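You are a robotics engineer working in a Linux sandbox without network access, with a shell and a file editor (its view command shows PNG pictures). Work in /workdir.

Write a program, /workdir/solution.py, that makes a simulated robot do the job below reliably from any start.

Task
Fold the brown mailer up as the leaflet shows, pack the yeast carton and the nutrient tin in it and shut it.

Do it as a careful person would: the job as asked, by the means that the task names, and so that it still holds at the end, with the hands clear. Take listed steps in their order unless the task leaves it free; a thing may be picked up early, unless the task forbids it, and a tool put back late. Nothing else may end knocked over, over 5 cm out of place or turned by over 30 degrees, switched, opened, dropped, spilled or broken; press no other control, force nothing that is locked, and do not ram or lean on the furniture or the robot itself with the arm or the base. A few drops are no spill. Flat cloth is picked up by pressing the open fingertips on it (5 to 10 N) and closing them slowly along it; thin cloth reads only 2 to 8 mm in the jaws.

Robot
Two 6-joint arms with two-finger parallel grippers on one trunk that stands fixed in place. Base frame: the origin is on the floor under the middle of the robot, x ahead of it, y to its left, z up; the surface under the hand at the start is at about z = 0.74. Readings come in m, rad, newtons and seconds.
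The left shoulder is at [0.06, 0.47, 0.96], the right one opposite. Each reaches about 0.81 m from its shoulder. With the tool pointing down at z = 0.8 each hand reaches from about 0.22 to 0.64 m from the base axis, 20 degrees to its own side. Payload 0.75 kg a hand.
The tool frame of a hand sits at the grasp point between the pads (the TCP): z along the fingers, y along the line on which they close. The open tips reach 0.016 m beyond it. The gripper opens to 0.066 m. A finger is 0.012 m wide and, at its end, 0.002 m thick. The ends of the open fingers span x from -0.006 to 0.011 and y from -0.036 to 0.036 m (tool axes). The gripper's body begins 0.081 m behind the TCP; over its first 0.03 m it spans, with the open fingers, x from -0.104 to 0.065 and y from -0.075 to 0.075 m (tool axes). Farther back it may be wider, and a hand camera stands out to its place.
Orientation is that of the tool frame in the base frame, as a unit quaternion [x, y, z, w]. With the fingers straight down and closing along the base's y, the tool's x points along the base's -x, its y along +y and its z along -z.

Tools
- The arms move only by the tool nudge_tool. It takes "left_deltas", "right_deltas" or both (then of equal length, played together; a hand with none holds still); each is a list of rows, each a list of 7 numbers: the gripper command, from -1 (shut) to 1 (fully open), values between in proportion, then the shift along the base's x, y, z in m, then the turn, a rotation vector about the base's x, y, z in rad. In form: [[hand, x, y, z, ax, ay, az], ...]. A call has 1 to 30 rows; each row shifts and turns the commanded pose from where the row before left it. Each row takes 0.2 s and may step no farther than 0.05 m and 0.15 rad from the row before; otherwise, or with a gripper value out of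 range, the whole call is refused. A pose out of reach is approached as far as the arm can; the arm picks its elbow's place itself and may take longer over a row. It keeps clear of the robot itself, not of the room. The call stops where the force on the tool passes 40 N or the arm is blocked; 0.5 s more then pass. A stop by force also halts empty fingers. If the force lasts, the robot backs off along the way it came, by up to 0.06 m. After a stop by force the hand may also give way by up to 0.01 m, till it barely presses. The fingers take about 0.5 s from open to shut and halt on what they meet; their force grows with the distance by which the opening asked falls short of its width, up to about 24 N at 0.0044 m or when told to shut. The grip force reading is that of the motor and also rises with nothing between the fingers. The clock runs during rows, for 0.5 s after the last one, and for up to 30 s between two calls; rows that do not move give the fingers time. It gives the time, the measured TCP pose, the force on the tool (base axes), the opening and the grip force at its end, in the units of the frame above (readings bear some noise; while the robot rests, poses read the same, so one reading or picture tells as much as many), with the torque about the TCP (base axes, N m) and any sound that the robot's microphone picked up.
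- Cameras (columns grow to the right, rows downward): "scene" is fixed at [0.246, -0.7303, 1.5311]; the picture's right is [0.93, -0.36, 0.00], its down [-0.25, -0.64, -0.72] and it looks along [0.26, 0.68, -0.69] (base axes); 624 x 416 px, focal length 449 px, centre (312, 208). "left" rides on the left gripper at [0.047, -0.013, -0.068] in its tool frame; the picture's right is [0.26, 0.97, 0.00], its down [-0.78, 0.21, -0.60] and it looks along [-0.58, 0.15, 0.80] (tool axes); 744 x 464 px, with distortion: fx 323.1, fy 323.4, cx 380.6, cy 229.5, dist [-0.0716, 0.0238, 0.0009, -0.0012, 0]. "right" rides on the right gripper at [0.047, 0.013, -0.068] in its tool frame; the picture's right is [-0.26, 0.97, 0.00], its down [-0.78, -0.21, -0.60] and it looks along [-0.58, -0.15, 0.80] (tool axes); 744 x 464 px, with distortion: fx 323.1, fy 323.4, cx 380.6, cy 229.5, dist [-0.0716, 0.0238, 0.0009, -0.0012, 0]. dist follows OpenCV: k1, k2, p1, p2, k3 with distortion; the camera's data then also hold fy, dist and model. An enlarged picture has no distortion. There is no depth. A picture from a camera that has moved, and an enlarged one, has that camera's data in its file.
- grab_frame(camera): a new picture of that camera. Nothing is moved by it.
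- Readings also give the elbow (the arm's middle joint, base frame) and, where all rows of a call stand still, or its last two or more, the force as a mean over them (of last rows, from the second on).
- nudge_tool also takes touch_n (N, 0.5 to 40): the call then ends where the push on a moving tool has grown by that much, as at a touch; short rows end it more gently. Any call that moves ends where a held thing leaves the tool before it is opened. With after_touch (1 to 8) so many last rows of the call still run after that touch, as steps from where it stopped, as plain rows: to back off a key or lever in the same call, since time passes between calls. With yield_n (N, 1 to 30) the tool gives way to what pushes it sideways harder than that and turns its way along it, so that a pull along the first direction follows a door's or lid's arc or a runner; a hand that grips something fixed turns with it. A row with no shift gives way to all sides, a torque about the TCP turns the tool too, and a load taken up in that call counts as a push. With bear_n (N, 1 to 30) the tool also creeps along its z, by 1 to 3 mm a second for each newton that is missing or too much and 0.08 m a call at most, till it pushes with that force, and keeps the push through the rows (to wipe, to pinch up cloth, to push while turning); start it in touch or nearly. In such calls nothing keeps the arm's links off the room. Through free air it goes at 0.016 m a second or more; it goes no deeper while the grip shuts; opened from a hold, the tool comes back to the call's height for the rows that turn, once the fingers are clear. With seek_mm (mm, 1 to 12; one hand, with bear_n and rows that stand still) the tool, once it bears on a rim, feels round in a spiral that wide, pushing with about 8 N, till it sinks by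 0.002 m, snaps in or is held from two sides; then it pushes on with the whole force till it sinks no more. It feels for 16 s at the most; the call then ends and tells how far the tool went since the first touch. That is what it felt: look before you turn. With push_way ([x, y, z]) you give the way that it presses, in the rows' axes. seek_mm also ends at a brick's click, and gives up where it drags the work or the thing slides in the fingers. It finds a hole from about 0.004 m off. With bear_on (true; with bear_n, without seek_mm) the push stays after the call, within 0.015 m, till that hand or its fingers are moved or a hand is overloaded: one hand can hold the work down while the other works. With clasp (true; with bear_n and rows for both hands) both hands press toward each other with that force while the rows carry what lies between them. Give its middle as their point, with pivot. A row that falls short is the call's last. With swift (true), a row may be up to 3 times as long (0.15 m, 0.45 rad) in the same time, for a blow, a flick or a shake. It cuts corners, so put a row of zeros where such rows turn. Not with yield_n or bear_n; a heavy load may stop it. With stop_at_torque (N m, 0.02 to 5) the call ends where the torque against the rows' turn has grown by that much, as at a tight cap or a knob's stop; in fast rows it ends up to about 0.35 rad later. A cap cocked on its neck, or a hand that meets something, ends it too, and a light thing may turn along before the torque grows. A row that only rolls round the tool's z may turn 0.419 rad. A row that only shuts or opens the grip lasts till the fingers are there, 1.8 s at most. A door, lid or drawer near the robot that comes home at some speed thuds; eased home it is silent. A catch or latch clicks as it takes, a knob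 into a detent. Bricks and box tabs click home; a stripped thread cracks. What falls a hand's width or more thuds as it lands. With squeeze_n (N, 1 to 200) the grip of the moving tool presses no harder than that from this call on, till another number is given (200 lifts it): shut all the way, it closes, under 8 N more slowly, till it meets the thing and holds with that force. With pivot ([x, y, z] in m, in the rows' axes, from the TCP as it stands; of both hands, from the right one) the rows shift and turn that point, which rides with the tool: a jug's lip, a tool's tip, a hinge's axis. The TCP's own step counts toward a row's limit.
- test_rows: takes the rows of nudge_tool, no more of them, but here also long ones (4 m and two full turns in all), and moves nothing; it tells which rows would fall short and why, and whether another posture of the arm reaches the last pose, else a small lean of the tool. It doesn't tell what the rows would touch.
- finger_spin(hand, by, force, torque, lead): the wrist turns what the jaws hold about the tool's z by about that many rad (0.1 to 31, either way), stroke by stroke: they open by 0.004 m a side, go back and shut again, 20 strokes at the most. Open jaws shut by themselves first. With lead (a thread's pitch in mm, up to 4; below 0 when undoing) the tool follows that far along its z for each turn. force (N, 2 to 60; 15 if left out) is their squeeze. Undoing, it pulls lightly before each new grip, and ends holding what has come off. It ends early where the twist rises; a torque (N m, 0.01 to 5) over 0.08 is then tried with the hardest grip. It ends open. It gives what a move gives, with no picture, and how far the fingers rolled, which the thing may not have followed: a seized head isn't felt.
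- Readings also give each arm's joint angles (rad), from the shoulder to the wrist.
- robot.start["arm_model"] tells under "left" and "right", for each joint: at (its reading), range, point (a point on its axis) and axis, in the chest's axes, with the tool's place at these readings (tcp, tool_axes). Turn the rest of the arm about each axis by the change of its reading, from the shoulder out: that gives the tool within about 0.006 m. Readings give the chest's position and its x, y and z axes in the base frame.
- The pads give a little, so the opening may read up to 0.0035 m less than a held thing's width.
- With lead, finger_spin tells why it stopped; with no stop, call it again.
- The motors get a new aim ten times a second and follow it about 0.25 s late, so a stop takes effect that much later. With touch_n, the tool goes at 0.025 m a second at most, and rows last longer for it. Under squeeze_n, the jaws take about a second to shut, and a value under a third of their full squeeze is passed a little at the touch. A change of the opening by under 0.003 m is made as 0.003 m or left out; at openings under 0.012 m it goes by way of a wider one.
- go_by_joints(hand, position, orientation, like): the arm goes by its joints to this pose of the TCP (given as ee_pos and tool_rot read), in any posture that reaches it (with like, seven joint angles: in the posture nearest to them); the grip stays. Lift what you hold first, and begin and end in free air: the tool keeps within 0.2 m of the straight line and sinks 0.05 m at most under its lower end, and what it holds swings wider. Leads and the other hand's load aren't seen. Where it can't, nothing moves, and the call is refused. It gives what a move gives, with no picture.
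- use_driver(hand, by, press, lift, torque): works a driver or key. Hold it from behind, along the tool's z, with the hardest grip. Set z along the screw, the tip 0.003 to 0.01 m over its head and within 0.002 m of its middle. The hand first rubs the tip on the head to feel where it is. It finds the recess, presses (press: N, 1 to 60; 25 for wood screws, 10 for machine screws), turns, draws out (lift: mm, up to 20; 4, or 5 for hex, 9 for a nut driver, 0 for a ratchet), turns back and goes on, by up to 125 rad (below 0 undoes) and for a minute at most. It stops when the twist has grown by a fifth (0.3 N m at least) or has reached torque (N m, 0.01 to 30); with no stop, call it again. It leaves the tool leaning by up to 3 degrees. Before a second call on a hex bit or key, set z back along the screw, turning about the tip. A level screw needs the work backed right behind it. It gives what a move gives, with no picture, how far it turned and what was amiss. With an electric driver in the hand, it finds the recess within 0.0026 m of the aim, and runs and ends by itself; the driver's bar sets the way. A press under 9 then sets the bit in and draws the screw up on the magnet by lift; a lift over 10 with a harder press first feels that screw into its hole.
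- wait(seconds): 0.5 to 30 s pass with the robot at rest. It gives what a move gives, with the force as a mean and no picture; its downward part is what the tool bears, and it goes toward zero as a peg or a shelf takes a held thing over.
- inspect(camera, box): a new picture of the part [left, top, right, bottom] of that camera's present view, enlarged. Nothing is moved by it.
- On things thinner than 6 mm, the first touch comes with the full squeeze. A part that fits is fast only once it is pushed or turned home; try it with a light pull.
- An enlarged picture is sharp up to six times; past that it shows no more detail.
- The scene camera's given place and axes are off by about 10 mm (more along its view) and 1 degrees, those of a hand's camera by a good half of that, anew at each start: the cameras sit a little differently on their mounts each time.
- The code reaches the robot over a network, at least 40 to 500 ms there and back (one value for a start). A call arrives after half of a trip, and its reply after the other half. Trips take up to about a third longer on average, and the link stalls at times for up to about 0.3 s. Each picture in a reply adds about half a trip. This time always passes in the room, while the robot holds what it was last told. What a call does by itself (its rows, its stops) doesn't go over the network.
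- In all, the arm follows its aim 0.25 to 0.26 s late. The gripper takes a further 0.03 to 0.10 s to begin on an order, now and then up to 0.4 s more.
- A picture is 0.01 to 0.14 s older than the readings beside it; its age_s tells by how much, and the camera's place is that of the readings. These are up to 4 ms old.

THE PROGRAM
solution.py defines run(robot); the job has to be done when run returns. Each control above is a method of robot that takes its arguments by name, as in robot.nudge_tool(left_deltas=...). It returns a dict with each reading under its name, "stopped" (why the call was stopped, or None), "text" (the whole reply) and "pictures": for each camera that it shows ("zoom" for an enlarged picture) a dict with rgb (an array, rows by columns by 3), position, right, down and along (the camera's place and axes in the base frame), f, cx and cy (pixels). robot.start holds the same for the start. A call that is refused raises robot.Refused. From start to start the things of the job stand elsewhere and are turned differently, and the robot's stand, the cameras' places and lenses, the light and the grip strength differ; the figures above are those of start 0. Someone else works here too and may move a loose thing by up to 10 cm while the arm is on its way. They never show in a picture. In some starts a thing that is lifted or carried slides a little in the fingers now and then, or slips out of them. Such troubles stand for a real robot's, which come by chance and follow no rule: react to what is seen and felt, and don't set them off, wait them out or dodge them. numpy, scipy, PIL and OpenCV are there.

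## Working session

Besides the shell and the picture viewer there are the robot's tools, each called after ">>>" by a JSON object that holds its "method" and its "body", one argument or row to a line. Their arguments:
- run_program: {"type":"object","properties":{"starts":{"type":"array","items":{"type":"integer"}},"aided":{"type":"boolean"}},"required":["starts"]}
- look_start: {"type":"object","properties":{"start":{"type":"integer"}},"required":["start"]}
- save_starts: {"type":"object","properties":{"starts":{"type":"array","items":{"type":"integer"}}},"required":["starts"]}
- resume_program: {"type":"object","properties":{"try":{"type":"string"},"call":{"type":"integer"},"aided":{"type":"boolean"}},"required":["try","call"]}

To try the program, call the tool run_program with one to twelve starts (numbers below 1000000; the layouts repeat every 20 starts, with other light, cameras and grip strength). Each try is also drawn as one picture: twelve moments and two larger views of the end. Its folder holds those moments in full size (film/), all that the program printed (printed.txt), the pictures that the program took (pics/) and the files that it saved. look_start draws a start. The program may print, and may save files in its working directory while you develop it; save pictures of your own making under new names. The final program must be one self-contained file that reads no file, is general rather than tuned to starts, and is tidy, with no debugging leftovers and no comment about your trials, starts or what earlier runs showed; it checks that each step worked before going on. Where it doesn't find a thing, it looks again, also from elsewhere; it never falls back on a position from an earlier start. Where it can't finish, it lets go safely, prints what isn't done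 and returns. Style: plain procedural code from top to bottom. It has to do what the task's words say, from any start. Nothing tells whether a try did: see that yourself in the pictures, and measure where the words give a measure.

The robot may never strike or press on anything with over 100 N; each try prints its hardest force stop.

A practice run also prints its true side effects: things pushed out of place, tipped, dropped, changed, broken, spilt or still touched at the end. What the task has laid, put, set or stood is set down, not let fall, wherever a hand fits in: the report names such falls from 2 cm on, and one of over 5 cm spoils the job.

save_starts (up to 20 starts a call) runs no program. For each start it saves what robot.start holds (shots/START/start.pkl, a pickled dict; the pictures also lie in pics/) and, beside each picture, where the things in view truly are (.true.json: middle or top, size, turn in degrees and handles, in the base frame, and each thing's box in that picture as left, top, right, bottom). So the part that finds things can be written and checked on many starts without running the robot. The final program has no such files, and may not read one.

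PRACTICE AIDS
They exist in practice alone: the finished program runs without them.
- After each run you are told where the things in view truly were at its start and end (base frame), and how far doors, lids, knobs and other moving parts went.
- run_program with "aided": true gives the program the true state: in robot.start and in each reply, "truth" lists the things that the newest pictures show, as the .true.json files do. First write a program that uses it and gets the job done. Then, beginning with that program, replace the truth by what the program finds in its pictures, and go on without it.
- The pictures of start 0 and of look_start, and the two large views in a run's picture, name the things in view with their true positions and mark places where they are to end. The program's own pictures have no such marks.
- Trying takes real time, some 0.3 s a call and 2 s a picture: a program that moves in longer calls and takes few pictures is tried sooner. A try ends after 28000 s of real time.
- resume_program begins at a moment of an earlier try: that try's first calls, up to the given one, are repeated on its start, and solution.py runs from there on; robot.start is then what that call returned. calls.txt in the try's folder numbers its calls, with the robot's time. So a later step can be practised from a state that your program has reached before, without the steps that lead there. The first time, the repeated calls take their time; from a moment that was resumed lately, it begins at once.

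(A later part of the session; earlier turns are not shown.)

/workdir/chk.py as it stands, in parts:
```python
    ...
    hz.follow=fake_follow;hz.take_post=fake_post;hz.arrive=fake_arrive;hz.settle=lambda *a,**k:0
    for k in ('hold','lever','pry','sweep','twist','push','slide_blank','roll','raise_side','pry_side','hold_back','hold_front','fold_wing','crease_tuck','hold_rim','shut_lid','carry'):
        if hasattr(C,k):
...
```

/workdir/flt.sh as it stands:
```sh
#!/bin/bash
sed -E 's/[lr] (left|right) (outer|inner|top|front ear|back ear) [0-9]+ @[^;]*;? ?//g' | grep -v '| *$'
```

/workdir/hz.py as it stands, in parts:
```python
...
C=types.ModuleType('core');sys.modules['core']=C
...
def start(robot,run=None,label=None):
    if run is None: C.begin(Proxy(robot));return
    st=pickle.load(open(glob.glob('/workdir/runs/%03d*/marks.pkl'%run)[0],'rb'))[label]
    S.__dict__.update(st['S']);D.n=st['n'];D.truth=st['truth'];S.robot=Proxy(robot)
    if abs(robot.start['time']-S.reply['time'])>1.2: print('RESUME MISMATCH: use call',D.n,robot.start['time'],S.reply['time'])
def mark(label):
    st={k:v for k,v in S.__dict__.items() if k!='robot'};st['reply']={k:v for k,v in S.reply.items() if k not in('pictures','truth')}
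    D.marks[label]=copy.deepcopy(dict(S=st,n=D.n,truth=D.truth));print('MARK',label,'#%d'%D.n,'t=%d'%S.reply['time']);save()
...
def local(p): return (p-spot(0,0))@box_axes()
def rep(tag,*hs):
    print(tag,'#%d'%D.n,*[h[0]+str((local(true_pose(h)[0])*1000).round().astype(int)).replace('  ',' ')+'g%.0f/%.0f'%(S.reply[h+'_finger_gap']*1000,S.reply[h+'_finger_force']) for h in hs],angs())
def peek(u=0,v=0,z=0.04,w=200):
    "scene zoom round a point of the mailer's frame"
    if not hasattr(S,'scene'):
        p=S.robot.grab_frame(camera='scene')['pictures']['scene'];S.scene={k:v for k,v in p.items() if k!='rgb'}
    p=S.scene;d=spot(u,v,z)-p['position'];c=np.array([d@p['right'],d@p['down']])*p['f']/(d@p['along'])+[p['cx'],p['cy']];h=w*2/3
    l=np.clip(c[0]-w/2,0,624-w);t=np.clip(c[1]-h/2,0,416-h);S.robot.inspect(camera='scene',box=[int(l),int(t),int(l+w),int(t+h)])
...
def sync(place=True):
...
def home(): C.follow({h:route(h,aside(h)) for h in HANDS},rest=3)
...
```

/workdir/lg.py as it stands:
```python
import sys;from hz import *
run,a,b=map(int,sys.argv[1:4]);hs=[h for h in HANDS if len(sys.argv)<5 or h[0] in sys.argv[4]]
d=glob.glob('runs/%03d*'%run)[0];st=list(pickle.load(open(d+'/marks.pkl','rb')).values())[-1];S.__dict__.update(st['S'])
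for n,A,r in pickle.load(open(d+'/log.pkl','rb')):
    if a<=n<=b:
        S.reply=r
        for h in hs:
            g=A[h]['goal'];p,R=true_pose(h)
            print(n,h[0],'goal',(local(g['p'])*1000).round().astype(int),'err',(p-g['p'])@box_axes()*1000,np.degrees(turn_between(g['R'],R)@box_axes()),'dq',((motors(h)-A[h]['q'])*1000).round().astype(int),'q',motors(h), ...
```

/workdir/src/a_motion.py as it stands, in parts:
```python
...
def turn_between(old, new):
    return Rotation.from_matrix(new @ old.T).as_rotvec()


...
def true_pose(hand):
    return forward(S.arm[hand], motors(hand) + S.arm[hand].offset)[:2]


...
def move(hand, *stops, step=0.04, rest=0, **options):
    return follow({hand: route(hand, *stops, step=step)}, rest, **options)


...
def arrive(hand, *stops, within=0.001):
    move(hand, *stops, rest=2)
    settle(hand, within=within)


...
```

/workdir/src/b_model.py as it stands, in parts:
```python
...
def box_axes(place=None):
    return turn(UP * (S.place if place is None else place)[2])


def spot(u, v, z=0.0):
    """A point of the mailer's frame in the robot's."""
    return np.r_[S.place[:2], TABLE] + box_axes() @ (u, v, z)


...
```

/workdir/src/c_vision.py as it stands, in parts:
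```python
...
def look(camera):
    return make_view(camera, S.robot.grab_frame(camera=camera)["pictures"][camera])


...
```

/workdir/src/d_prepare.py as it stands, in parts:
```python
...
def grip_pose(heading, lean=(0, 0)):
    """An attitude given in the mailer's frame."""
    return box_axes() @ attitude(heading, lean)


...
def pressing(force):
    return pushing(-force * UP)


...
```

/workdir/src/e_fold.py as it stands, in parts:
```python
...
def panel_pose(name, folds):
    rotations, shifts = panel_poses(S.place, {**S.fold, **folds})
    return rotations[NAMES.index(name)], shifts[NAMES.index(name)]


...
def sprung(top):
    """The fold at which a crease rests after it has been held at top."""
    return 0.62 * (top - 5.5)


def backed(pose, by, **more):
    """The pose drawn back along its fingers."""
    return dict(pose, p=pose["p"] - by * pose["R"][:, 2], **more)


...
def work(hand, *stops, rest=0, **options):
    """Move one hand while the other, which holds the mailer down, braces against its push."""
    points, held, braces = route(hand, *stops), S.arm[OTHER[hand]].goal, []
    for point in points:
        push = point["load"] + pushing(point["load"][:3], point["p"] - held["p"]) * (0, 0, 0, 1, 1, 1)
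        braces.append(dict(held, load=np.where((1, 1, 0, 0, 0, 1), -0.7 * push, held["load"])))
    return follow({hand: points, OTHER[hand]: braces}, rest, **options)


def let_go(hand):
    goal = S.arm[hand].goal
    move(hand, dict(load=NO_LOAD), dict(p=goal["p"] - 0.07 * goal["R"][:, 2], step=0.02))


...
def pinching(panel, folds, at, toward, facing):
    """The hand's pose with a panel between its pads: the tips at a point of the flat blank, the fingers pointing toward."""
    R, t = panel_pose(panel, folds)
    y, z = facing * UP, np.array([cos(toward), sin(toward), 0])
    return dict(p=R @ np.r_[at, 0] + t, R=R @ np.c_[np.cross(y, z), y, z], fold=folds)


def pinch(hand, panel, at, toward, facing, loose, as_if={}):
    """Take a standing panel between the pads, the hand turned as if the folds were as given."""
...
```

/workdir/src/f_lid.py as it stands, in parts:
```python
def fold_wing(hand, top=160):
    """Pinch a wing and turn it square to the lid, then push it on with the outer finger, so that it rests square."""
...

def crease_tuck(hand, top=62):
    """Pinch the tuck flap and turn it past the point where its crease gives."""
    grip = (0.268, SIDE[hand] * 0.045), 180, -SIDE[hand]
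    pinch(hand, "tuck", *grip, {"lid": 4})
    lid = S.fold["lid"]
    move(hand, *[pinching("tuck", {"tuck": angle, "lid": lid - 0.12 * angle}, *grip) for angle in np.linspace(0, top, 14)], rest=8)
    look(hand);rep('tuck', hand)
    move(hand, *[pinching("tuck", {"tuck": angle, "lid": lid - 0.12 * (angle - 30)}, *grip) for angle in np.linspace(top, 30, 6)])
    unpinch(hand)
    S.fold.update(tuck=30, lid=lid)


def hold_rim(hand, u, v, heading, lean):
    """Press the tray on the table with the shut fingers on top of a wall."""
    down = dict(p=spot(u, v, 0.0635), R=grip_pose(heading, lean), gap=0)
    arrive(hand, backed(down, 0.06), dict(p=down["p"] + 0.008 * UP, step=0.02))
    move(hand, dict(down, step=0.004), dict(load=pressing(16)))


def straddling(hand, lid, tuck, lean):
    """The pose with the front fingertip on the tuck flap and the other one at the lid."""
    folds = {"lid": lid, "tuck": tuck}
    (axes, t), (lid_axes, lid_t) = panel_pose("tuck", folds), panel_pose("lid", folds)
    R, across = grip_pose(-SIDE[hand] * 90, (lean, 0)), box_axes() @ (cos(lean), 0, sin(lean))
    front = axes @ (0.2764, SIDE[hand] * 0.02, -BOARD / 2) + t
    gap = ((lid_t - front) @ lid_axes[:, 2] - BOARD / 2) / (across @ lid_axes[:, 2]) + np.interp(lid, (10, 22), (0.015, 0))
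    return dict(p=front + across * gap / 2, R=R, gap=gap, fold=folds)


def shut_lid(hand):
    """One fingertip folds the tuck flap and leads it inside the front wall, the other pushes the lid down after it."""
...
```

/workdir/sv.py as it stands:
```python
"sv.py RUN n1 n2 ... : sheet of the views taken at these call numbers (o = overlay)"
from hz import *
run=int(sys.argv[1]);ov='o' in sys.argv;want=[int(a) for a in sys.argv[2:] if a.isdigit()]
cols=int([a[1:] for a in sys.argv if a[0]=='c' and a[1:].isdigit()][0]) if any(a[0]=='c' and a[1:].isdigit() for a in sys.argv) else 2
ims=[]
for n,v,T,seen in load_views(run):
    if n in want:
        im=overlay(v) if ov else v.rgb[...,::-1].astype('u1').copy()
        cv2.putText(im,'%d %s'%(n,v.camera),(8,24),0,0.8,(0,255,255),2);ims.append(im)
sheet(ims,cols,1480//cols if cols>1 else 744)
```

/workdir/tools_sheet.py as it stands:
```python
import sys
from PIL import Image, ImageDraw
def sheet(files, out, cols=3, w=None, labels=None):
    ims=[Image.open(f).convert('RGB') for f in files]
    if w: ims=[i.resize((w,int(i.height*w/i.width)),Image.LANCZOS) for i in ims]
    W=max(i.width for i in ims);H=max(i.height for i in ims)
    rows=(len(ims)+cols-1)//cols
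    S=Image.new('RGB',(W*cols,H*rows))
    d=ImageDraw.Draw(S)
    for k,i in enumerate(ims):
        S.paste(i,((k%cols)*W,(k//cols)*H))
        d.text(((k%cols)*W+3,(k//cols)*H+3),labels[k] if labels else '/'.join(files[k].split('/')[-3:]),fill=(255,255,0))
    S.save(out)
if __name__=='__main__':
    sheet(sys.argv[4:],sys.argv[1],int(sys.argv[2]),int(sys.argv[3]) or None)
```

View /workdir/runs/049_start0/film.png

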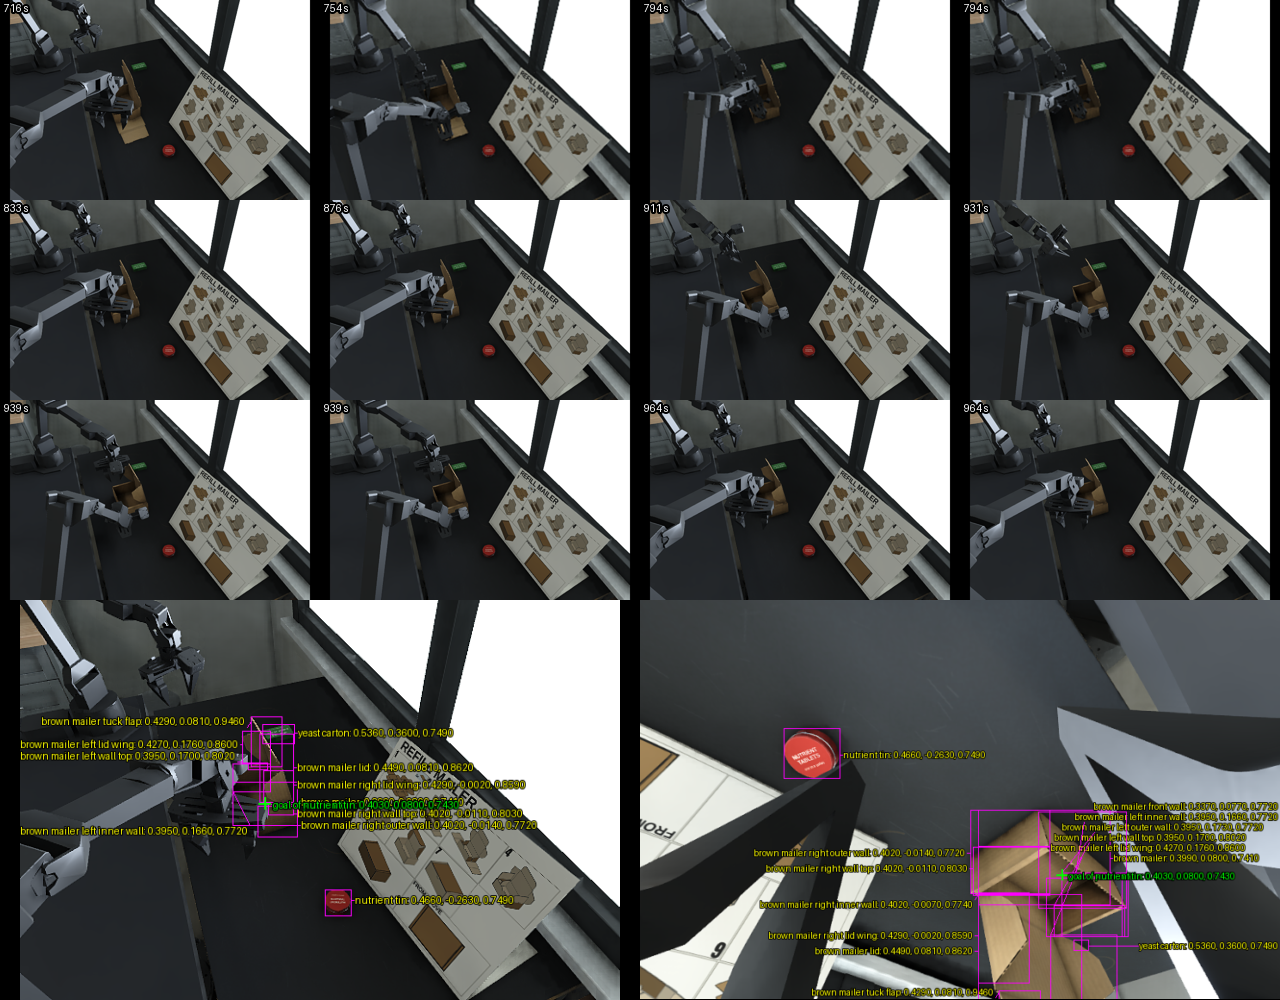

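View /workdir/v/s1.png

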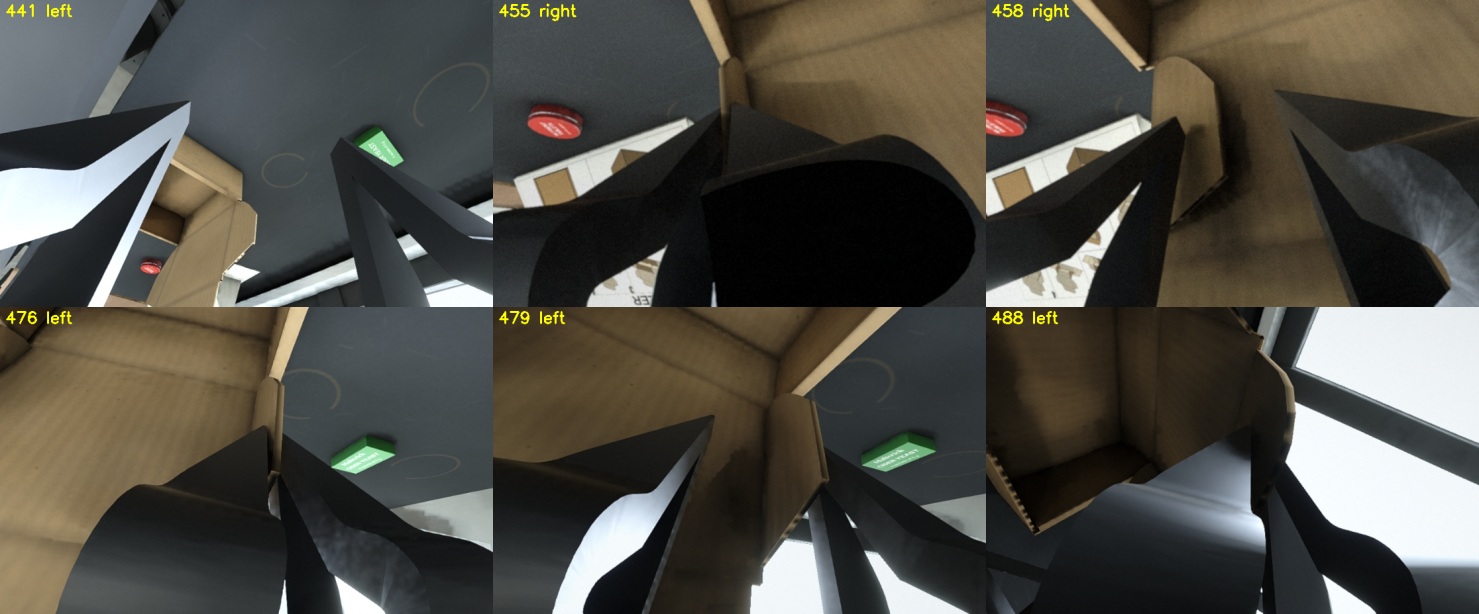

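```bash
cd /workdir && cat > solution.py <<'E'
import sys,re; sys.path.insert(0,'/workdir')
from hz import *
W={'lid':4}
@guarded
def run(robot):
    start(robot,49,'right')
    if robot: C.glance=lambda *a,**k:sync(1)
    sync(1)
    hold_rim('right',-0.04,-0.0895,0,(0,44));rep('held','right');fold_wing('left');sync(1);mark('left')
    crease_tuck('left');sync(1);mark('tuck')
    shut_lid('left');let_go('right');home();sync(0);peek(0,0,0.04,160);mark('shut')
E
python3 chk.py | ./flt.sh
```

```text
fold_wing left | l left wing 0 @49
crease_tuck left | l tuck 0 @10 5
shut_lid left | hands 19 @r [-40 -90  64]; l tuck 1 @7 30; l lid 7 @23 93; r right wing 0 @[-40 -90  64]
```

>>> {"method": "resume_program", "body": {
  "try": "049_start0",
  "call": 463,
  "aided": true
}}

```text
start 0: the program ran to its end; ended at 963 s after 48 calls; force stops 0; side effects: none; picture: runs/050_start0/film.png
truly, at the start (base frame, m): brown mailer middle [0.336, 0.055, 0.741], turned -100.0 degrees; yeast carton middle [0.536, 0.36, 0.749], turned -179.0 degrees; brown mailer inside top [0.34, 0.054, 0.743], turned -100.0 degrees; nutrient tin middle [0.466, -0.263, 0.749], turned 156.0 degrees; brown mailer left outer wall middle [0.357, 0.177, 0.741], turned to 0.0 degrees (shut 90.0, open 0.0); brown mailer left front ear middle [0.267, 0.186, 0.741], turned to -0.0 degrees (shut 90.0, open 0.0); brown mailer left wall top middle [0.363, 0.21, 0.741], turned to 0.0 degrees (shut 90.0, open 0.0); brown mailer left inner wall middle [0.369, 0.243, 0.741], turned to 0.0 degrees (shut 90.0, open 0.0); brown mailer front wall middle [0.245, 0.071, 0.741], turned to 0.0 degrees (shut 90.0, open 0.0); brown mailer left back ear middle [0.445, 0.155, 0.741],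 turned to 0.0 degrees (shut 90.0, open 0.0); brown mailer right outer wall middle [0.314, -0.067, 0.741], turned to 0.0 degrees (shut 90.0, open 0.0); brown mailer right front ear middle [0.226, -0.045, 0.741], turned to -0.0 degrees (shut 90.0, open 0.0); brown mailer right wall top middle [0.309, -0.101, 0.741], turned to 0.0 degrees (shut 90.0, open 0.0); brown mailer right inner wall middle [0.303, -0.134, 0.741], turned to 0.0 degrees (shut 90.0, open 0.0); brown mailer back wall middle [0.427, 0.039, 0.741], turned to -0.0 degrees (shut 90.0, open 0.0); brown mailer right back ear middle [0.405, -0.076, 0.741], turned to 0.0 degrees (shut 90.0, open 0.0)
truly, at the end (base frame, m): brown mailer middle [0.346, 0.08, 0.741], turned -83.0 degrees; yeast carton middle [0.536, 0.36, 0.749], turned -179.0 degrees; nutrient tin middle [0.466, -0.263, 0.749], turned 156.0 degrees; brown mailer left inner wall middle [0.336, 0.166, 0.773], turned to 90.0 degrees (shut 90.0, open 0.0); brown mailer right lid wing middle [0.353, -0.002, 0.818], turned to 88.8 degrees (shut 90.0, open 0.0); brown mailer tuck flap middle [0.283, 0.073, 0.879], turned to 11.0 degrees (shut 90.0, open 0.0); brown mailer right wall top middle [0.357, -0.01, 0.803], turned to 81.2 degrees (shut 90.0, open 0.0); brown mailer lid middle [0.357, 0.081, 0.836], turned to 55.0 degrees (shut 90.0, open 0.0); brown mailer right outer wall middle [0.357, -0.013, 0.772], turned to 89.6 degrees (shut 90.0, open 0.0); brown mailer right inner wall middle [0.356, -0.006, 0.774], turned to 98.0 degrees (shut 90.0, open 0.0); brown mailer front wall middle [0.285, 0.073, 0.772], turned to 89.5 degrees (shut 90.0, open 0.0); brown mailer back wall middle [0.407, 0.087, 0.772], turned to 91.2 degrees (shut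 90.0, open 0.0); mailer leaflet middle [0.655, -0.309, 0.873], turned -82.0 degrees
truly, parts that move: brown mailer left outer wall turns from 90 (shut) to 0 (open) degrees: 0 at the start, 0 to 90 on the way, 89.6 at the end; brown mailer left front ear turns from 90 (shut) to 0 (open) degrees: -0 at the start, -0 to -0 on the way, -0 at the end; brown mailer left wall top turns from 90 (shut) to 0 (open) degrees: 0 at the start, 0 to 89.4 on the way, 89.3 at the end; brown mailer left inner wall turns from 90 (shut) to 0 (open) degrees: 0 at the start, 0 to 90 on the way, 90 at the end; brown mailer front wall turns from 90 (shut) to 0 (open) degrees: 0 at the start, 0 to 89.7 on the way, 89.5 at the end; brown mailer left back ear turns from 90 (shut) to 0 (open) degrees: 0 at the start, 0 to 89.6 on the way, 89.6 at the end; brown mailer right outer wall turns from 90 (shut) to 0 (open) degrees: 0 at the start, 0 to 90.2 on the way, 89.6 at the end; brown mailer right front ear turns from 90 (shut) to 0 (open) degrees: -0 at the start, -0 to 89.5 on the way, 89.5 at the end
sync #464 B=89 F=90 Lid=7 lbe=90 lfe=90 liw=90 low=90 lwt=89 rbe=90 rfe=90 riw=98 rlw=89 row=90 rwt=81 @351,74,2 unseen ['F', 'B', 'lfe', 'rfe']
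held #468 r[-39 -91 61]g0/17 B=89 F=90 Lid=7 liw=90 low=90 lwt=89 rbe=90 riw=98 rlw=89 row=90 rwt=81 @351,74,2
sync #471 B=89 F=90 Lid=7 lbe=90 lfe=90 liw=90 low=90 lwt=89 rbe=90 rfe=90 riw=98 rlw=89 row=90 rwt=81 @351,74,2 unseen ['lfe', 'low', 'liw', 'rfe']
twisted #475 l[ 23 84 130]g3/9 F=90 Lid=7 lbe=90 liw=90 llw=93 low=90 lwt=89 riw=98 rlw=89 row=90 rwt=81 @350,75,2
pushed #478 l[ 49 29 133]g40/1 B=88 F=90 Lid=2 lbe=90 liw=90 llw=158 lwt=89 riw=98 rlw=89 row=90 rwt=81 @351,75,2 tilt1
sync #481 B=89 F=90 Lid=6 lbe=90 lfe=90 liw=90 llw=91 low=90 lwt=89 rbe=90 rfe=90 riw=98 rlw=89 row=90 rwt=81 @351,75,2 unseen ['lfe', 'lbe', 'rfe', 'rbe']
MARK left #481 t=908
sync #484 B=89 F=90 Lid=6 lbe=90 lfe=90 liw=90 llw=91 low=90 lwt=89 rbe=90 rfe=90 riw=98 rlw=89 row=90 rwt=81 @351,75,2 unseen ['lfe', 'lbe', 'rfe', 'rbe']
tuck #488 l[ 44 45 194]g5/2 F=90 Lid=17 Tk=32 lbe=90 liw=90 llw=91 lwt=89 rfe=90 riw=98 rlw=89 row=90 rwt=81 @387,73,1 tilt1
sync #492 B=91 F=90 Lid=10 Tk=18 lbe=90 lfe=90 liw=90 llw=91 low=90 lwt=89 rbe=90 rfe=90 riw=98 rlw=89 row=90 rwt=81 @371,75,3 unseen ['lfe', 'lbe', 'low', 'rbe']
MARK tuck #492 t=929
lid #497 l[ -2 20 155]g38/0 B=91 F=90 Lid=39 Tk=19 liw=90 llw=91 low=90 lwt=89 riw=98 rlw=89 row=90 rwt=81 @364,76,5
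lid #500 l[-29 18 92]g47/0 B=91 F=90 Lid=78 Tk=18 liw=90 llw=91 low=90 lwt=89 riw=98 rlw=89 row=90 rwt=81 @367,76,5
lid #503 l[-30 18 78]g53/0 B=91 F=90 Lid=87 Tk=18 liw=90 llw=91 low=90 lwt=89 riw=98 rlw=89 row=90 rwt=81 @366,76,5
shut #506 l[-52 17 70]g65/0 B=91 F=89 Lid=88 Tk=1 liw=90 llw=91 low=90 lwt=89 riw=98 rlw=89 row=90 rwt=81 @351,77,7 tilt10
sync #510 B=91 F=90 Lid=55 Tk=11 lbe=90 lfe=90 liw=90 llw=91 low=90 lwt=89 rbe=90 rfe=90 riw=98 rlw=89 row=90 rwt=81 @346,80,7 unseen ['B', 'lfe', 'rfe', 'rbe']
MARK shut #511 t=962
```

```bash
cd /workdir && python3 lg.py 50 467 491 | cut -c1-200 | awk '($1<=468 && $2=="r") || ($1>=485)'; python3 sv.py 50 488 495 498 501 504 c3; ls runs/050_start0/pics | grep zoom.png
```

```text
467 r goal [-62 -89  72] err [-0.   0.5 -0.4] [-0.  -0.  -0.1] dq [ 1  1 -1  2 -2 -1] q [ 0.9  0.5  1.9  1.3  0.5 -0.3] F [3 0 4] g0/17
468 r goal [-62 -89  63] err [ 0.5 -1.2 -2. ] [-0.2  0.6 -1. ] dq [ 0  2  4  8 -6  9] q [ 0.9  0.5  1.9  1.4  0.5 -0.3] F [-4 -6 27] g0/17
485 l goal [ 29  45 207] err [-0.6 -0.2 -1.1] [ 0.2 -0.5 -0.3] dq [ 5 -2  7 -9 -7  1] q [ 0.8  0.4  1.3 -0.   1.4 -0.7] F [ 3 -3  6] g31/0
485 r goal [-62 -89  63] err [ 0.8 -1.5 -2.1] [-0.2  0.8 -1.2] dq [-1  2  4  9 -6 13] q [ 0.9  0.5  1.9  1.4  0.5 -0.3] F [-4 -6 25] g0/16
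486 l goal [ 29  45 207] err [ 1.2  2.  -1.4] [ 0.5  0.1 -0.1] dq [-3  4 -2 -4  6 -4] q [ 0.8  0.4  1.3 -0.   1.4 -0.7] F [-7  8 -2] g8/0
486 r goal [-62 -89  63] err [ 0.8 -1.5 -2.1] [-0.2  0.8 -1.2] dq [-1  2  4  9 -6 13] q [ 0.9  0.5  1.9  1.4  0.5 -0.3] F [-4 -6 25] g0/17
487 l goal [ 25  45 195] err [ 0.2 -0.1 -0.9] [ 0.1 -0.  -0.1] dq [ 0  2  0 -1  0  0] q [ 1.2  0.3  1.9 -1.3  1.   0.5] F [ 3 -1  5] g5/2
487 r goal [-62 -89  63] err [ -6.6 -12.1 -31.2] [-3.3  2.1 -0.5] dq [ -1  52  12 -15 -14  13] q [ 0.9  0.6  1.9  1.3  0.5 -0.3] F [1 1 4] g0/16
489 l goal [ 17  45 203] err [ 0.9  1.8 -2.5] [ 0.5 -0.1 -0.2] dq [-2  2  7 -7 -4 -1] q [ 1.   0.2  1.7 -0.6  1.  -0.1] F [-5 10  0] g3/3
489 r goal [-62 -89  63] err [ -6.6 -12.1 -31.2] [-3.3  2.1 -0.5] dq [ -1  52  12 -15 -14  13] q [ 0.9  0.6  1.9  1.3  0.5 -0.3] F [1 1 5] g0/17
490 l goal [ 17  45 203] err [ 0.7  1.5 -2.6] [ 0.3  0.4 -0.1] dq [-5  2  3  6 -3 -9] q [ 1.   0.2  1.7 -0.6  1.  -0.1] F [-6 11 -2] g24/0
490 r goal [-62 -89  63] err [ -6.6 -12.1 -31.3] [-3.3  2.1 -0.5] dq [ -1  52  12 -14 -14  13] q [ 0.9  0.6  1.9  1.3  0.5 -0.3] F [2 1 3] g0/16
491 l goal [  2  46 283] err [-1.   2.2 -1.2] [0.2 0.2 0.2] dq [ 0 -3  7  2  3  1] q [ 1.1  0.1  1.6 -0.6  1.2 -0.3] F [ 0  1 -7] g24/0
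491 r goal [-62 -89  63] err [ -6.6 -12.1 -31.3] [-3.3  2.1 -0.5] dq [ -1  52  12 -14 -14  13] q [ 0.9  0.6  1.9  1.3  0.5 -0.3] F [1 1 4] g0/16
569_zoom.png
572_zoom.png
575_zoom.png
578_zoom.png
583_zoom.png
```

```bash
cd /workdir && python3 - <<'E'
s=open('src/f_lid.py').read()
a=s.index("def crease_tuck");b=s.index("def straddling")
s=s[:a]+'''def crease_tuck(hand, top=108):
    """Pinch the tuck flap and turn it past the point where its crease gives, then push it on with the upper finger."""
    grip = (0.2544, SIDE[hand] * 0.02), 180, -SIDE[hand]
    pinch(hand, "tuck", *grip, {"lid": 4})
    lid = S.fold["lid"]
    work(hand, *[dict(pinching("tuck", {"tuck": angle, "lid": lid}, *grip), load=pressing(2)) for angle in np.linspace(0, 60, 14)], rest=2)
    R = S.arm[hand].goal["R"]
    look(hand);rep('twisted', hand, OTHER[hand])

    def pushed(angle, gap=0.04):
        folds = {"tuck": angle, "lid": lid}
        axes, t = panel_pose("tuck", folds)
        return dict(p=axes @ (0.2764, grip[0][1], -BOARD / 2) + t + R[:, 1] * grip[2] * gap / 2, R=R, gap=gap, fold=folds, load=NO_LOAD)

    move(hand, dict(gap=0.012), dict(pushed(60), step=0.01))
    work(hand, *map(pushed, np.linspace(60, top, 12)), rest=18)
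    look(hand);rep('pushed', hand, OTHER[hand])
    work(hand, *map(pushed, np.linspace(top, 50, 9)))
    free = backed(S.arm[hand].goal, 0.035, step=0.02)
    move(hand, free, dict(p=free["p"] + 0.06 * UP))
    S.fold.update(tuck=sprung(top), lid=lid)


def hold_ridge(hand):
    """Press the tray on the table from outside: one fingertip on top of a side wall, the other against its face."""
    s = SIDE[hand]
    down = dict(p=spot(-0.025, s * 0.0895, 0.0605), R=grip_pose(0, (0, -s * 45)), gap=0.011)
    beside = down["p"] + box_axes() @ (0, s * 0.012, 0.004)
    arrive(hand, backed(dict(down, p=beside), 0.05), dict(p=beside, step=0.02))
    move(hand, dict(p=down["p"] + 0.004 * UP, step=0.004), dict(down, step=0.003), dict(load=pressing(16)))


'''+s[b:]
open('src/f_lid.py','w').write(s)
s=open('chk.py').read()
s=s.replace("'hold_rim'","'hold_ridge'")
open('chk.py','w').write(s)
E
cat > solution.py <<'E'
import sys,re; sys.path.insert(0,'/workdir')
from hz import *
W={'lid':4}
@guarded
def run(robot):
    start(robot,50,'left')
    if robot: C.glance=lambda *a,**k:sync(1)
    let_go('right');sync(1)
    hold_ridge('right');rep('held','right')
    crease_tuck('left');sync(1);mark('tuck')
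    shut_lid('left');let_go('right');home();sync(0);peek(0,0,0.04,160);mark('shut')
E
python3 chk.py | ./flt.sh
```

```text
crease_tuck left | l tuck 1 @57 7; 
shut_lid left | hands 23 @r [-25 -90  60]; l tuck 8 @71 106; r right wing 0 @[-25 -90  60]; l lid 7 @23 93
```

>>> {"method": "resume_program", "body": {
  "try": "050_start0",
  "call": 481,
  "aided": true
}}

```text
start 0: the program ran to its end; ended at 987 s after 45 calls; force stops 0; side effects: none; picture: runs/051_start0/film.png
truly, at the start (base frame, m): brown mailer middle [0.336, 0.055, 0.741], turned -100.0 degrees; yeast carton middle [0.536, 0.36, 0.749], turned -179.0 degrees; brown mailer inside top [0.34, 0.054, 0.743], turned -100.0 degrees; nutrient tin middle [0.466, -0.263, 0.749], turned 156.0 degrees; brown mailer left outer wall middle [0.357, 0.177, 0.741], turned to 0.0 degrees (shut 90.0, open 0.0); brown mailer left front ear middle [0.267, 0.186, 0.741], turned to -0.0 degrees (shut 90.0, open 0.0); brown mailer left wall top middle [0.363, 0.21, 0.741], turned to 0.0 degrees (shut 90.0, open 0.0); brown mailer left inner wall middle [0.369, 0.243, 0.741], turned to 0.0 degrees (shut 90.0, open 0.0); brown mailer front wall middle [0.245, 0.071, 0.741], turned to 0.0 degrees (shut 90.0, open 0.0); brown mailer left back ear middle [0.445, 0.155, 0.741], turned to 0.0 degrees (shut 90.0, open 0.0); brown mailer right outer wall middle [0.314, -0.067, 0.741], turned to 0.0 degrees (shut 90.0, open 0.0); brown mailer right front ear middle [0.226, -0.045, 0.741], turned to -0.0 degrees (shut 90.0, open 0.0); brown mailer right wall top middle [0.309, -0.101, 0.741], turned to 0.0 degrees (shut 90.0, open 0.0); brown mailer right inner wall middle [0.303, -0.134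, 0.741], turned to 0.0 degrees (shut 90.0, open 0.0); brown mailer back wall middle [0.427, 0.039, 0.741], turned to -0.0 degrees (shut 90.0, open 0.0); brown mailer right back ear middle [0.405, -0.076, 0.741], turned to 0.0 degrees (shut 90.0, open 0.0)
truly, at the end (base frame, m): brown mailer middle [0.351, 0.074, 0.741], turned -88.0 degrees; yeast carton middle [0.536, 0.36, 0.749], turned -179.0 degrees; nutrient tin middle [0.466, -0.263, 0.749], turned 156.0 degrees; brown mailer left lid wing middle [0.346, 0.155, 0.819], turned to 91.1 degrees (shut 90.0, open 0.0); brown mailer left wall top middle [0.348, 0.164, 0.803], turned to 89.3 degrees (shut 90.0, open 0.0); brown mailer left outer wall middle [0.348, 0.167, 0.772], turned to 89.6 degrees (shut 90.0, open 0.0); brown mailer left inner wall middle [0.348, 0.16, 0.773], turned to 90.0 degrees (shut 90.0, open 0.0); brown mailer right lid wing middle [0.35, -0.009, 0.819], turned to 88.8 degrees (shut 90.0, open 0.0); brown mailer right wall top middle [0.353, -0.017, 0.802], turned to 91.1 degrees (shut 90.0, open 0.0); brown mailer tuck flap middle [0.286, 0.072, 0.877], turned to 21.2 degrees (shut 90.0, open 0.0); brown mailer right outer wall middle [0.353, -0.02, 0.772], turned to 89.6 degrees (shut 90.0, open 0.0); brown mailer lid middle [0.362, 0.074, 0.837], turned to 54.4 degrees (shut 90.0, open 0.0); brown mailer front wall middle [0.289, 0.072, 0.772], turned to 90.2 degrees (shut 90.0, open 0.0); brown mailer back wall middle [0.412, 0.075, 0.772], turned to 91.0 degrees (shut 90.0, open 0.0); mailer leaflet middle [0.655, -0.309, 0.873], turned -82.0 degrees
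truly, parts that move: brown mailer left outer wall turns from 90 (shut) to 0 (open) degrees: 0 at the start, 0 to 89.6 on the way, 89.6 at the end; brown mailer left front ear turns from 90 (shut) to 0 (open) degrees: -0 at the start, -0 to 89.5 on the way, 89.5 at the end; brown mailer left wall top turns from 90 (shut) to 0 (open) degrees: 0 at the start, 0 to 89.4 on the way, 89.3 at the end; brown mailer left inner wall turns from 90 (shut) to 0 (open) degrees: 0 at the start, 0 to 90 on the way, 90 at the end; brown mailer front wall turns from 90 (shut) to 0 (open) degrees: 0 at the start, 0 to 90.2 on the way, 90.2 at the end; brown mailer left back ear turns from 90 (shut) to 0 (open) degrees: 0 at the start, 0 to 89.6 on the way, 89.6 at the end; brown mailer right outer wall turns from 90 (shut) to 0 (open) degrees: 0 at the start, 0 to 90.4 on the way, 89.6 at the end; brown mailer right front ear turns from 90 (shut) to 0 (open) degrees: -0 at the start, -0 to -0 on the way, -0 at the end
sync #483 B=89 F=90 Lid=6 lbe=90 lfe=90 liw=90 llw=91 low=90 lwt=89 rbe=90 rfe=90 riw=98 rlw=89 row=90 rwt=81 @351,75,2 unseen ['B', 'lfe', 'lbe', 'rfe']
held #489 r[-24 -89 58]g14/7 B=89 F=90 Lid=6 llw=91 low=90 lwt=89 rbe=90 riw=93 rlw=89 row=90 rwt=86 @351,75,2
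sync #494 B=89 F=90 Lid=6 lbe=90 lfe=90 liw=90 llw=91 low=90 lwt=89 rbe=90 rfe=90 riw=92 rlw=89 row=90 rwt=88 @351,75,2 unseen ['lfe', 'lbe', 'low', 'rfe']
twisted #499 l[ 37 21 187]g4/5 r[-24 -89 58]g14/6 B=89 F=90 Lid=10 Tk=49 liw=90 llw=91 lwt=89 rbe=90 riw=91 rlw=89 row=90 rwt=89 @351,75,2
pushed #502 l[ 11 21 154]g41/1 r[-24 -89 58]g14/6 B=91 F=90 Lid=23 Tk=33 lbe=90 liw=90 llw=91 lwt=89 riw=90 rlw=89 row=90 rwt=90 @351,75,2
sync #505 B=91 F=90 Lid=10 Tk=22 lbe=90 lfe=90 liw=90 llw=91 low=90 lwt=89 rbe=90 rfe=90 riw=90 rlw=89 row=90 rwt=90 @351,75,2 unseen ['lfe', 'low', 'rfe', 'rbe']
MARK tuck #505 t=950
lid #512 l[ -4 19 158]g40/0 B=91 F=90 Lid=40 Tk=25 liw=90 llw=91 low=90 lwt=89 riw=90 rlw=89 row=90 rwt=90 @351,75,2
lid #515 l[-32 15 96]g47/0 B=91 F=90 Lid=76 Tk=24 liw=90 llw=91 low=90 lwt=89 riw=90 rlw=89 row=90 rwt=90 @351,75,2
lid #518 l[-33 16 80]g53/0 B=91 F=90 Lid=85 Tk=24 liw=90 llw=91 low=90 lwt=89 riw=90 rlw=89 row=90 rwt=91 @351,75,2
shut #521 l[-57 19 59]g66/0 F=90 Lid=88 Tk=21 lbe=90 liw=90 llw=91 low=90 lwt=89 riw=90 rlw=89 row=90 rwt=91 @351,75,1
sync #525 B=91 F=90 Lid=54 Tk=21 lbe=90 lfe=90 liw=90 llw=91 low=90 lwt=89 rbe=90 rfe=90 riw=88 rlw=89 row=90 rwt=91 @351,74,2 unseen ['B', 'lfe', 'rfe', 'rbe']
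MARK shut #526 t=986
```

```bash
cd /workdir && python3 - <<'E'
s=open('src/f_lid.py').read()
s=s.replace("for angle in np.linspace(0, 60, 14)]","for angle in np.linspace(0, 88, 20)]").replace("dict(pushed(60), step=0.01)","dict(pushed(88), step=0.01)").replace("np.linspace(60, top, 12)","np.linspace(88, top, 8)")
s=s.replace("    lid = S.fold[\"lid\"]\n    work(hand, *[dict(pinching(\"tuck\"","    lid = S.fold[\"lid\"] - 2\n    work(hand, *[dict(pinching(\"tuck\"")
s=s.replace("def crease_tuck(hand, top=108)","def crease_tuck(hand, top=112)")
s=s.replace("S.fold.update(tuck=sprung(top), lid=lid)","S.fold.update(tuck=sprung(top - 6), lid=lid + 2)")
open('src/f_lid.py','w').write(s)
s=open('src/e_fold.py').read()
s=s.replace("braces.append(dict(held, load=","braces.append(dict(held, fold=None, load=")
open('src/e_fold.py','w').write(s)
E
cat > solution.py <<'E'
import sys,re; sys.path.insert(0,'/workdir')
from hz import *
W={'lid':4}
@guarded
def run(robot):
    start(robot,50,'left')
    if robot: C.glance=lambda *a,**k:sync(1)
    let_go('right');sync(1)
    hold_ridge('right');rep('held','right');mark('held')
    crease_tuck('left');print(S.arm['left'].q);sync(1);mark('tuck')
    shut_lid('left');let_go('right');home();sync(0);peek(0,0,0.04,160);mark('shut')
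E
python3 chk.py | ./flt.sh
```

```text
crease_tuck left | l keepout -8 @112 5; l tuck 1 @81 5; 
[ 1.4  0.5  1.9 -1.7  1.4  0.8]
shut_lid left | hands 23 @r [-25 -90  60]; l tuck 8 @71 106; r right wing 0 @[-25 -90  60]; l lid 7 @23 93
```

```bash
cd /workdir && python3 - <<'E'
s=open('src/f_lid.py').read()
a=s.index("def crease_tuck");b=s.index("def hold_ridge")
s=s[:a]+'''def crease_tuck(hand, top=112):
    """Pinch the tuck flap and turn it square to the lid, then push it on with the upper finger."""
    grip = (0.2544, SIDE[hand] * 0.02), 180, -SIDE[hand]
    pinch(hand, "tuck", *grip, {"lid": 4})
    lid = S.fold["lid"] - 2
    work(hand, *[dict(pinching("tuck", {"tuck": angle, "lid": lid}, *grip), load=pressing(2)) for angle in np.linspace(0, 86, 20)], rest=2)
    look(hand);rep('twisted', hand, OTHER[hand])

    def pushed(angle, slant, gap=0.028):
        folds = {"tuck": angle, "lid": lid}
        axes, t = panel_pose("tuck", folds)
        R = pinching("tuck", dict(folds, tuck=slant), *grip)["R"]
        return dict(p=axes @ (0.2764, grip[0][1], -BOARD / 2) + t + R[:, 1] * grip[2] * gap / 2, R=R, gap=gap, fold=folds, load=NO_LOAD)

    move(hand, dict(gap=0.012), dict(pushed(86, 86), step=0.01))
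    work(hand, *[pushed(*key) for key in np.linspace((86, 86), (top, 76), 8)], rest=18)
    look(hand);rep('pushed', hand, OTHER[hand])
    work(hand, *[pushed(*key) for key in np.linspace((top, 76), (54, 62), 9)])
    free = backed(S.arm[hand].goal, 0.035, step=0.02)
    move(hand, free, dict(p=free["p"] + 0.06 * UP))
    S.fold.update(tuck=sprung(top - 6), lid=lid + 2)


'''+s[b:]
open('src/f_lid.py','w').write(s)
E
python3 chk.py | ./flt.sh
```

```text
crease_tuck left | l keepout 21 @86 5; l tuck 1 @61 5; 
[ 1.3  0.3  1.8 -1.3  1.2  0.4]
shut_lid left | hands 23 @r [-25 -90  60]; l tuck 8 @71 106; r right wing 0 @[-25 -90  60]; l lid 7 @23 93
```

>>> {"method": "resume_program", "body": {
  "try": "050_start0",
  "call": 481,
  "aided": true
}}

```text
start 0: the program ran to its end; ended at 986 s after 44 calls; force stops 0; side effects: none; picture: runs/052_start0/film.png
truly, at the start (base frame, m): brown mailer middle [0.336, 0.055, 0.741], turned -100.0 degrees; yeast carton middle [0.536, 0.36, 0.749], turned -179.0 degrees; brown mailer inside top [0.34, 0.054, 0.743], turned -100.0 degrees; nutrient tin middle [0.466, -0.263, 0.749], turned 156.0 degrees; brown mailer left outer wall middle [0.357, 0.177, 0.741], turned to 0.0 degrees (shut 90.0, open 0.0); brown mailer left front ear middle [0.267, 0.186, 0.741], turned to -0.0 degrees (shut 90.0, open 0.0); brown mailer left wall top middle [0.363, 0.21, 0.741], turned to 0.0 degrees (shut 90.0, open 0.0); brown mailer left inner wall middle [0.369, 0.243, 0.741], turned to 0.0 degrees (shut 90.0, open 0.0); brown mailer front wall middle [0.245, 0.071, 0.741], turned to 0.0 degrees (shut 90.0, open 0.0); brown mailer left back ear middle [0.445, 0.155, 0.741], turned to 0.0 degrees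 (shut 90.0, open 0.0); brown mailer right outer wall middle [0.314, -0.067, 0.741], turned to 0.0 degrees (shut 90.0, open 0.0); brown mailer right front ear middle [0.226, -0.045, 0.741], turned to -0.0 degrees (shut 90.0, open 0.0); brown mailer right wall top middle [0.309, -0.101, 0.741], turned to 0.0 degrees (shut 90.0, open 0.0); brown mailer right inner wall middle [0.303, -0.134, 0.741], turned to 0.0 degrees (shut 90.0, open 0.0); brown mailer back wall middle [0.427, 0.039, 0.741], turned to -0.0 degrees (shut 90.0, open 0.0); brown mailer right back ear middle [0.405, -0.076, 0.741], turned to 0.0 degrees (shut 90.0, open 0.0)
truly, at the end (base frame, m): brown mailer middle [0.353, 0.075, 0.741], turned -89.0 degrees; yeast carton middle [0.536, 0.36, 0.749], turned -179.0 degrees; nutrient tin middle [0.466, -0.263, 0.749], turned 156.0 degrees; brown mailer left lid wing middle [0.349, 0.156, 0.819], turned to 91.1 degrees (shut 90.0, open 0.0); brown mailer left wall top middle [0.351, 0.165, 0.803], turned to 89.3 degrees (shut 90.0, open 0.0); brown mailer left outer wall middle [0.351, 0.168, 0.772], turned to 89.6 degrees (shut 90.0, open 0.0); brown mailer left inner wall middle [0.351, 0.161, 0.773], turned to 90.0 degrees (shut 90.0, open 0.0); brown mailer right lid wing middle [0.351, -0.008, 0.819], turned to 88.8 degrees (shut 90.0, open 0.0); brown mailer tuck flap middle [0.288, 0.074, 0.869], turned to 41.7 degrees (shut 90.0, open 0.0); brown mailer right wall top middle [0.354, -0.016, 0.803], turned to 85.3 degrees (shut 90.0, open 0.0); brown mailer right outer wall middle [0.354, -0.019, 0.772], turned to 89.6 degrees (shut 90.0, open 0.0); brown mailer right inner wall middle [0.354, -0.012, 0.773], turned to 94.0 degrees (shut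 90.0, open 0.0); brown mailer lid middle [0.364, 0.075, 0.837], turned to 53.5 degrees (shut 90.0, open 0.0); brown mailer front wall middle [0.291, 0.074, 0.772], turned to 90.8 degrees (shut 90.0, open 0.0); brown mailer back wall middle [0.413, 0.076, 0.772], turned to 91.1 degrees (shut 90.0, open 0.0); mailer leaflet middle [0.655, -0.309, 0.873], turned -82.0 degrees
truly, parts that move: brown mailer left outer wall turns from 90 (shut) to 0 (open) degrees: 0 at the start, 0 to 89.6 on the way, 89.6 at the end; brown mailer left front ear turns from 90 (shut) to 0 (open) degrees: -0 at the start, -0 to 89.5 on the way, 89.5 at the end; brown mailer left wall top turns from 90 (shut) to 0 (open) degrees: 0 at the start, 0 to 89.4 on the way, 89.3 at the end; brown mailer left inner wall turns from 90 (shut) to 0 (open) degrees: 0 at the start, 0 to 90 on the way, 90 at the end; brown mailer front wall turns from 90 (shut) to 0 (open) degrees: 0 at the start, 0 to 90.8 on the way, 90.8 at the end; brown mailer left back ear turns from 90 (shut) to 0 (open) degrees: 0 at the start, 0 to 89.6 on the way, 89.6 at the end; brown mailer right outer wall turns from 90 (shut) to 0 (open) degrees: 0 at the start, 0 to 90.4 on the way, 89.6 at the end; brown mailer right front ear turns from 90 (shut) to 0 (open) degrees: -0 at the start, -0 to 90 on the way, 89.6 at the end
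sync #483 B=89 F=90 Lid=6 lbe=90 lfe=90 liw=90 llw=91 low=90 lwt=89 rbe=90 rfe=90 riw=98 rlw=89 row=90 rwt=81 @351,75,2 unseen ['B', 'lfe', 'lbe', 'rbe']
held #489 r[-24 -90 58]g14/6 B=89 F=90 Lid=6 llw=91 low=90 lwt=89 rfe=90 riw=98 rlw=89 row=90 rwt=81 @351,75,2
MARK held #489 t=921
sync #494 B=89 F=90 Lid=6 lbe=90 lfe=90 liw=90 llw=91 low=90 lwt=89 rbe=90 rfe=90 riw=97 rlw=89 row=90 rwt=82 @351,75,2 unseen ['lfe', 'lbe', 'low', 'rbe']
twisted #499 l[ 42 22 182]g4/4 r[-24 -90 58]g14/6 B=88 F=90 Lid=8 Tk=75 llw=91 lwt=89 rbe=90 rfe=90 riw=95 rlw=89 row=90 rwt=84 @352,75,1
pushed #502 l[ 21 19 165]g30/4 r[-24 -90 58]g14/6 B=91 F=90 Lid=16 Tk=60 liw=90 llw=91 lwt=89 rfe=90 riw=95 rlw=89 row=90 rwt=84 @352,75,1
[ 1.3  0.2  1.8 -1.2  1.2  0.4]
sync #505 B=91 F=90 Lid=10 Tk=38 lbe=90 lfe=90 liw=90 llw=91 low=90 lwt=89 rbe=90 rfe=90 riw=95 rlw=89 row=90 rwt=84 @352,75,1 unseen ['lfe', 'lbe', 'low', 'rbe']
MARK tuck #505 t=951
lid #511 l[ -4 19 160]g38/1 B=91 F=90 Lid=28 Tk=75 liw=90 llw=91 lwt=89 rfe=90 riw=95 rlw=89 row=90 rwt=84 @352,75,1
lid #514 l[-35 16 92]g49/1 F=90 Lid=66 Tk=88 liw=90 llw=91 low=90 lwt=89 rfe=90 riw=95 rlw=89 row=90 rwt=84 @352,75,1
lid #517 l[-36 16 77]g52/2 F=90 Lid=74 Tk=85 liw=90 llw=91 low=90 lwt=89 rfe=90 riw=95 rlw=89 row=90 rwt=84 @352,75,1
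shut #520 l[-55 18 59]g66/0 F=91 Lid=87 Tk=32 liw=90 llw=91 low=90 lwt=89 rfe=90 riw=95 rlw=89 row=90 rwt=85 @353,75,1
sync #524 B=91 F=91 Lid=54 Tk=42 lbe=90 lfe=90 liw=90 llw=91 low=90 lwt=89 rbe=90 rfe=90 riw=94 rlw=89 row=90 rwt=85 @353,75,1 unseen ['F', 'B', 'lfe', 'rbe']
MARK shut #525 t=985
```

```bash
cd /workdir && python3 - <<'E'
from hz import *
d=glob.glob('runs/052*')[0];st=pickle.load(open(d+'/marks.pkl','rb'))['tuck'];S.__dict__.update(st['S'])
for n,A,r in pickle.load(open(d+'/log.pkl','rb')):
    if 497<=n<=520:
        S.reply=r;h='left';g=A[h]['goal'];p,R=true_pose(h)
        print(n,'goal',(local(g['p'])*1000).round().astype(int),'g%.0f'%(g['gap']*1000),'err',(p-g['p'])@box_axes()*1000,np.degrees(turn_between(g['R'],R)@box_axes()),'F',np.round(r[h+'_force']).astype(int),'g%.0f/%.0f'%(r[h+'_finger_gap']*1000,r[h+'_finger_force']),g.get('fold'))
E
python3 tools_sheet.py v/s1.png 3 490 $(ls runs/052_start0/pics/*zoom.png | tail -5)
```

```text
497 goal [ 48  21 194] g0 err [-0.8  2.7 -1.4] [0.3 0.5 0.5] F [-3  2  1] g11/0 {}
498 goal [ 41  21 182] g0 err [-0.5  1.7  0. ] [-0.1  0.5  0.3] F [-4 11  8] g4/4 {'tuck': np.float64(86.0), 'lid': 4.4}
500 goal [ 19  20 170] g28 err [1.3 0.5 2. ] [0.1 0.3 0. ] F [ 2 -3  6] g29/1 {'tuck': 86, 'lid': 4.4}
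501 goal [ 19  20 155] g28 err [ 0.7 -1.3 10.1] [-1.1 -0.5 -0.2] F [ 0 -8  1] g30/4 {'tuck': np.float64(112.0), 'lid': 4.4}
503 goal [ 19  20 189] g28 err [-0.7  1.4 -0.9] [0.2 0.2 0. ] F [-1  0 -7] g28/0 {'tuck': np.float64(54.0), 'lid': 4.4}
504 goal [-12  20 263] g28 err [-0.3  1.7 -2.3] [ 0.1  0.1 -0.1] F [ 0  1 -6] g28/0 {'tuck': np.float64(54.0), 'lid': 4.4}
506 goal [ 39  20 212] g36 err [2.4 2.8 1. ] [ 0.1 -0.4 -0.1] F [ 2 -3  6] g35/0 {'lid': 9.8, 'tuck': 37.5}
507 goal [ 39  20 212] g36 err [-0.8  0.5  0. ] [ 0.2 -0.1 -0.2] F [-9 13 -5] g35/0 {'lid': 9.8, 'tuck': 37.5}
508 goal [ -1  20 155] g39 err [-3.1 -1.4  4.4] [-0.2  0.2 -0.1] F [-4  3  7] g38/1 {'lid': np.float64(24.0), 'tuck': np.float64(95.0)}
512 goal [-29  20  91] g48 err [-5.6 -4.5  1.6] [-0.5  0.4 -0. ] F [-2 -2  8] g49/1 {'lid': np.float64(62.0), 'tuck': np.float64(110.0)}
515 goal [-31  20  76] g54 err [-5.1 -4.2  1.7] [-0.4  0.7  0.3] F [-3 -3  6] g52/2 {'lid': np.float64(71.0), 'tuck': np.float64(106.0)}
518 goal [-54  20  54] g66 err [-0.2 -2.   5.4] [-0.3 -0.4  0.6] F [-2  2 19] g66/0 {'lid': 92, 'tuck': 89.2}
```

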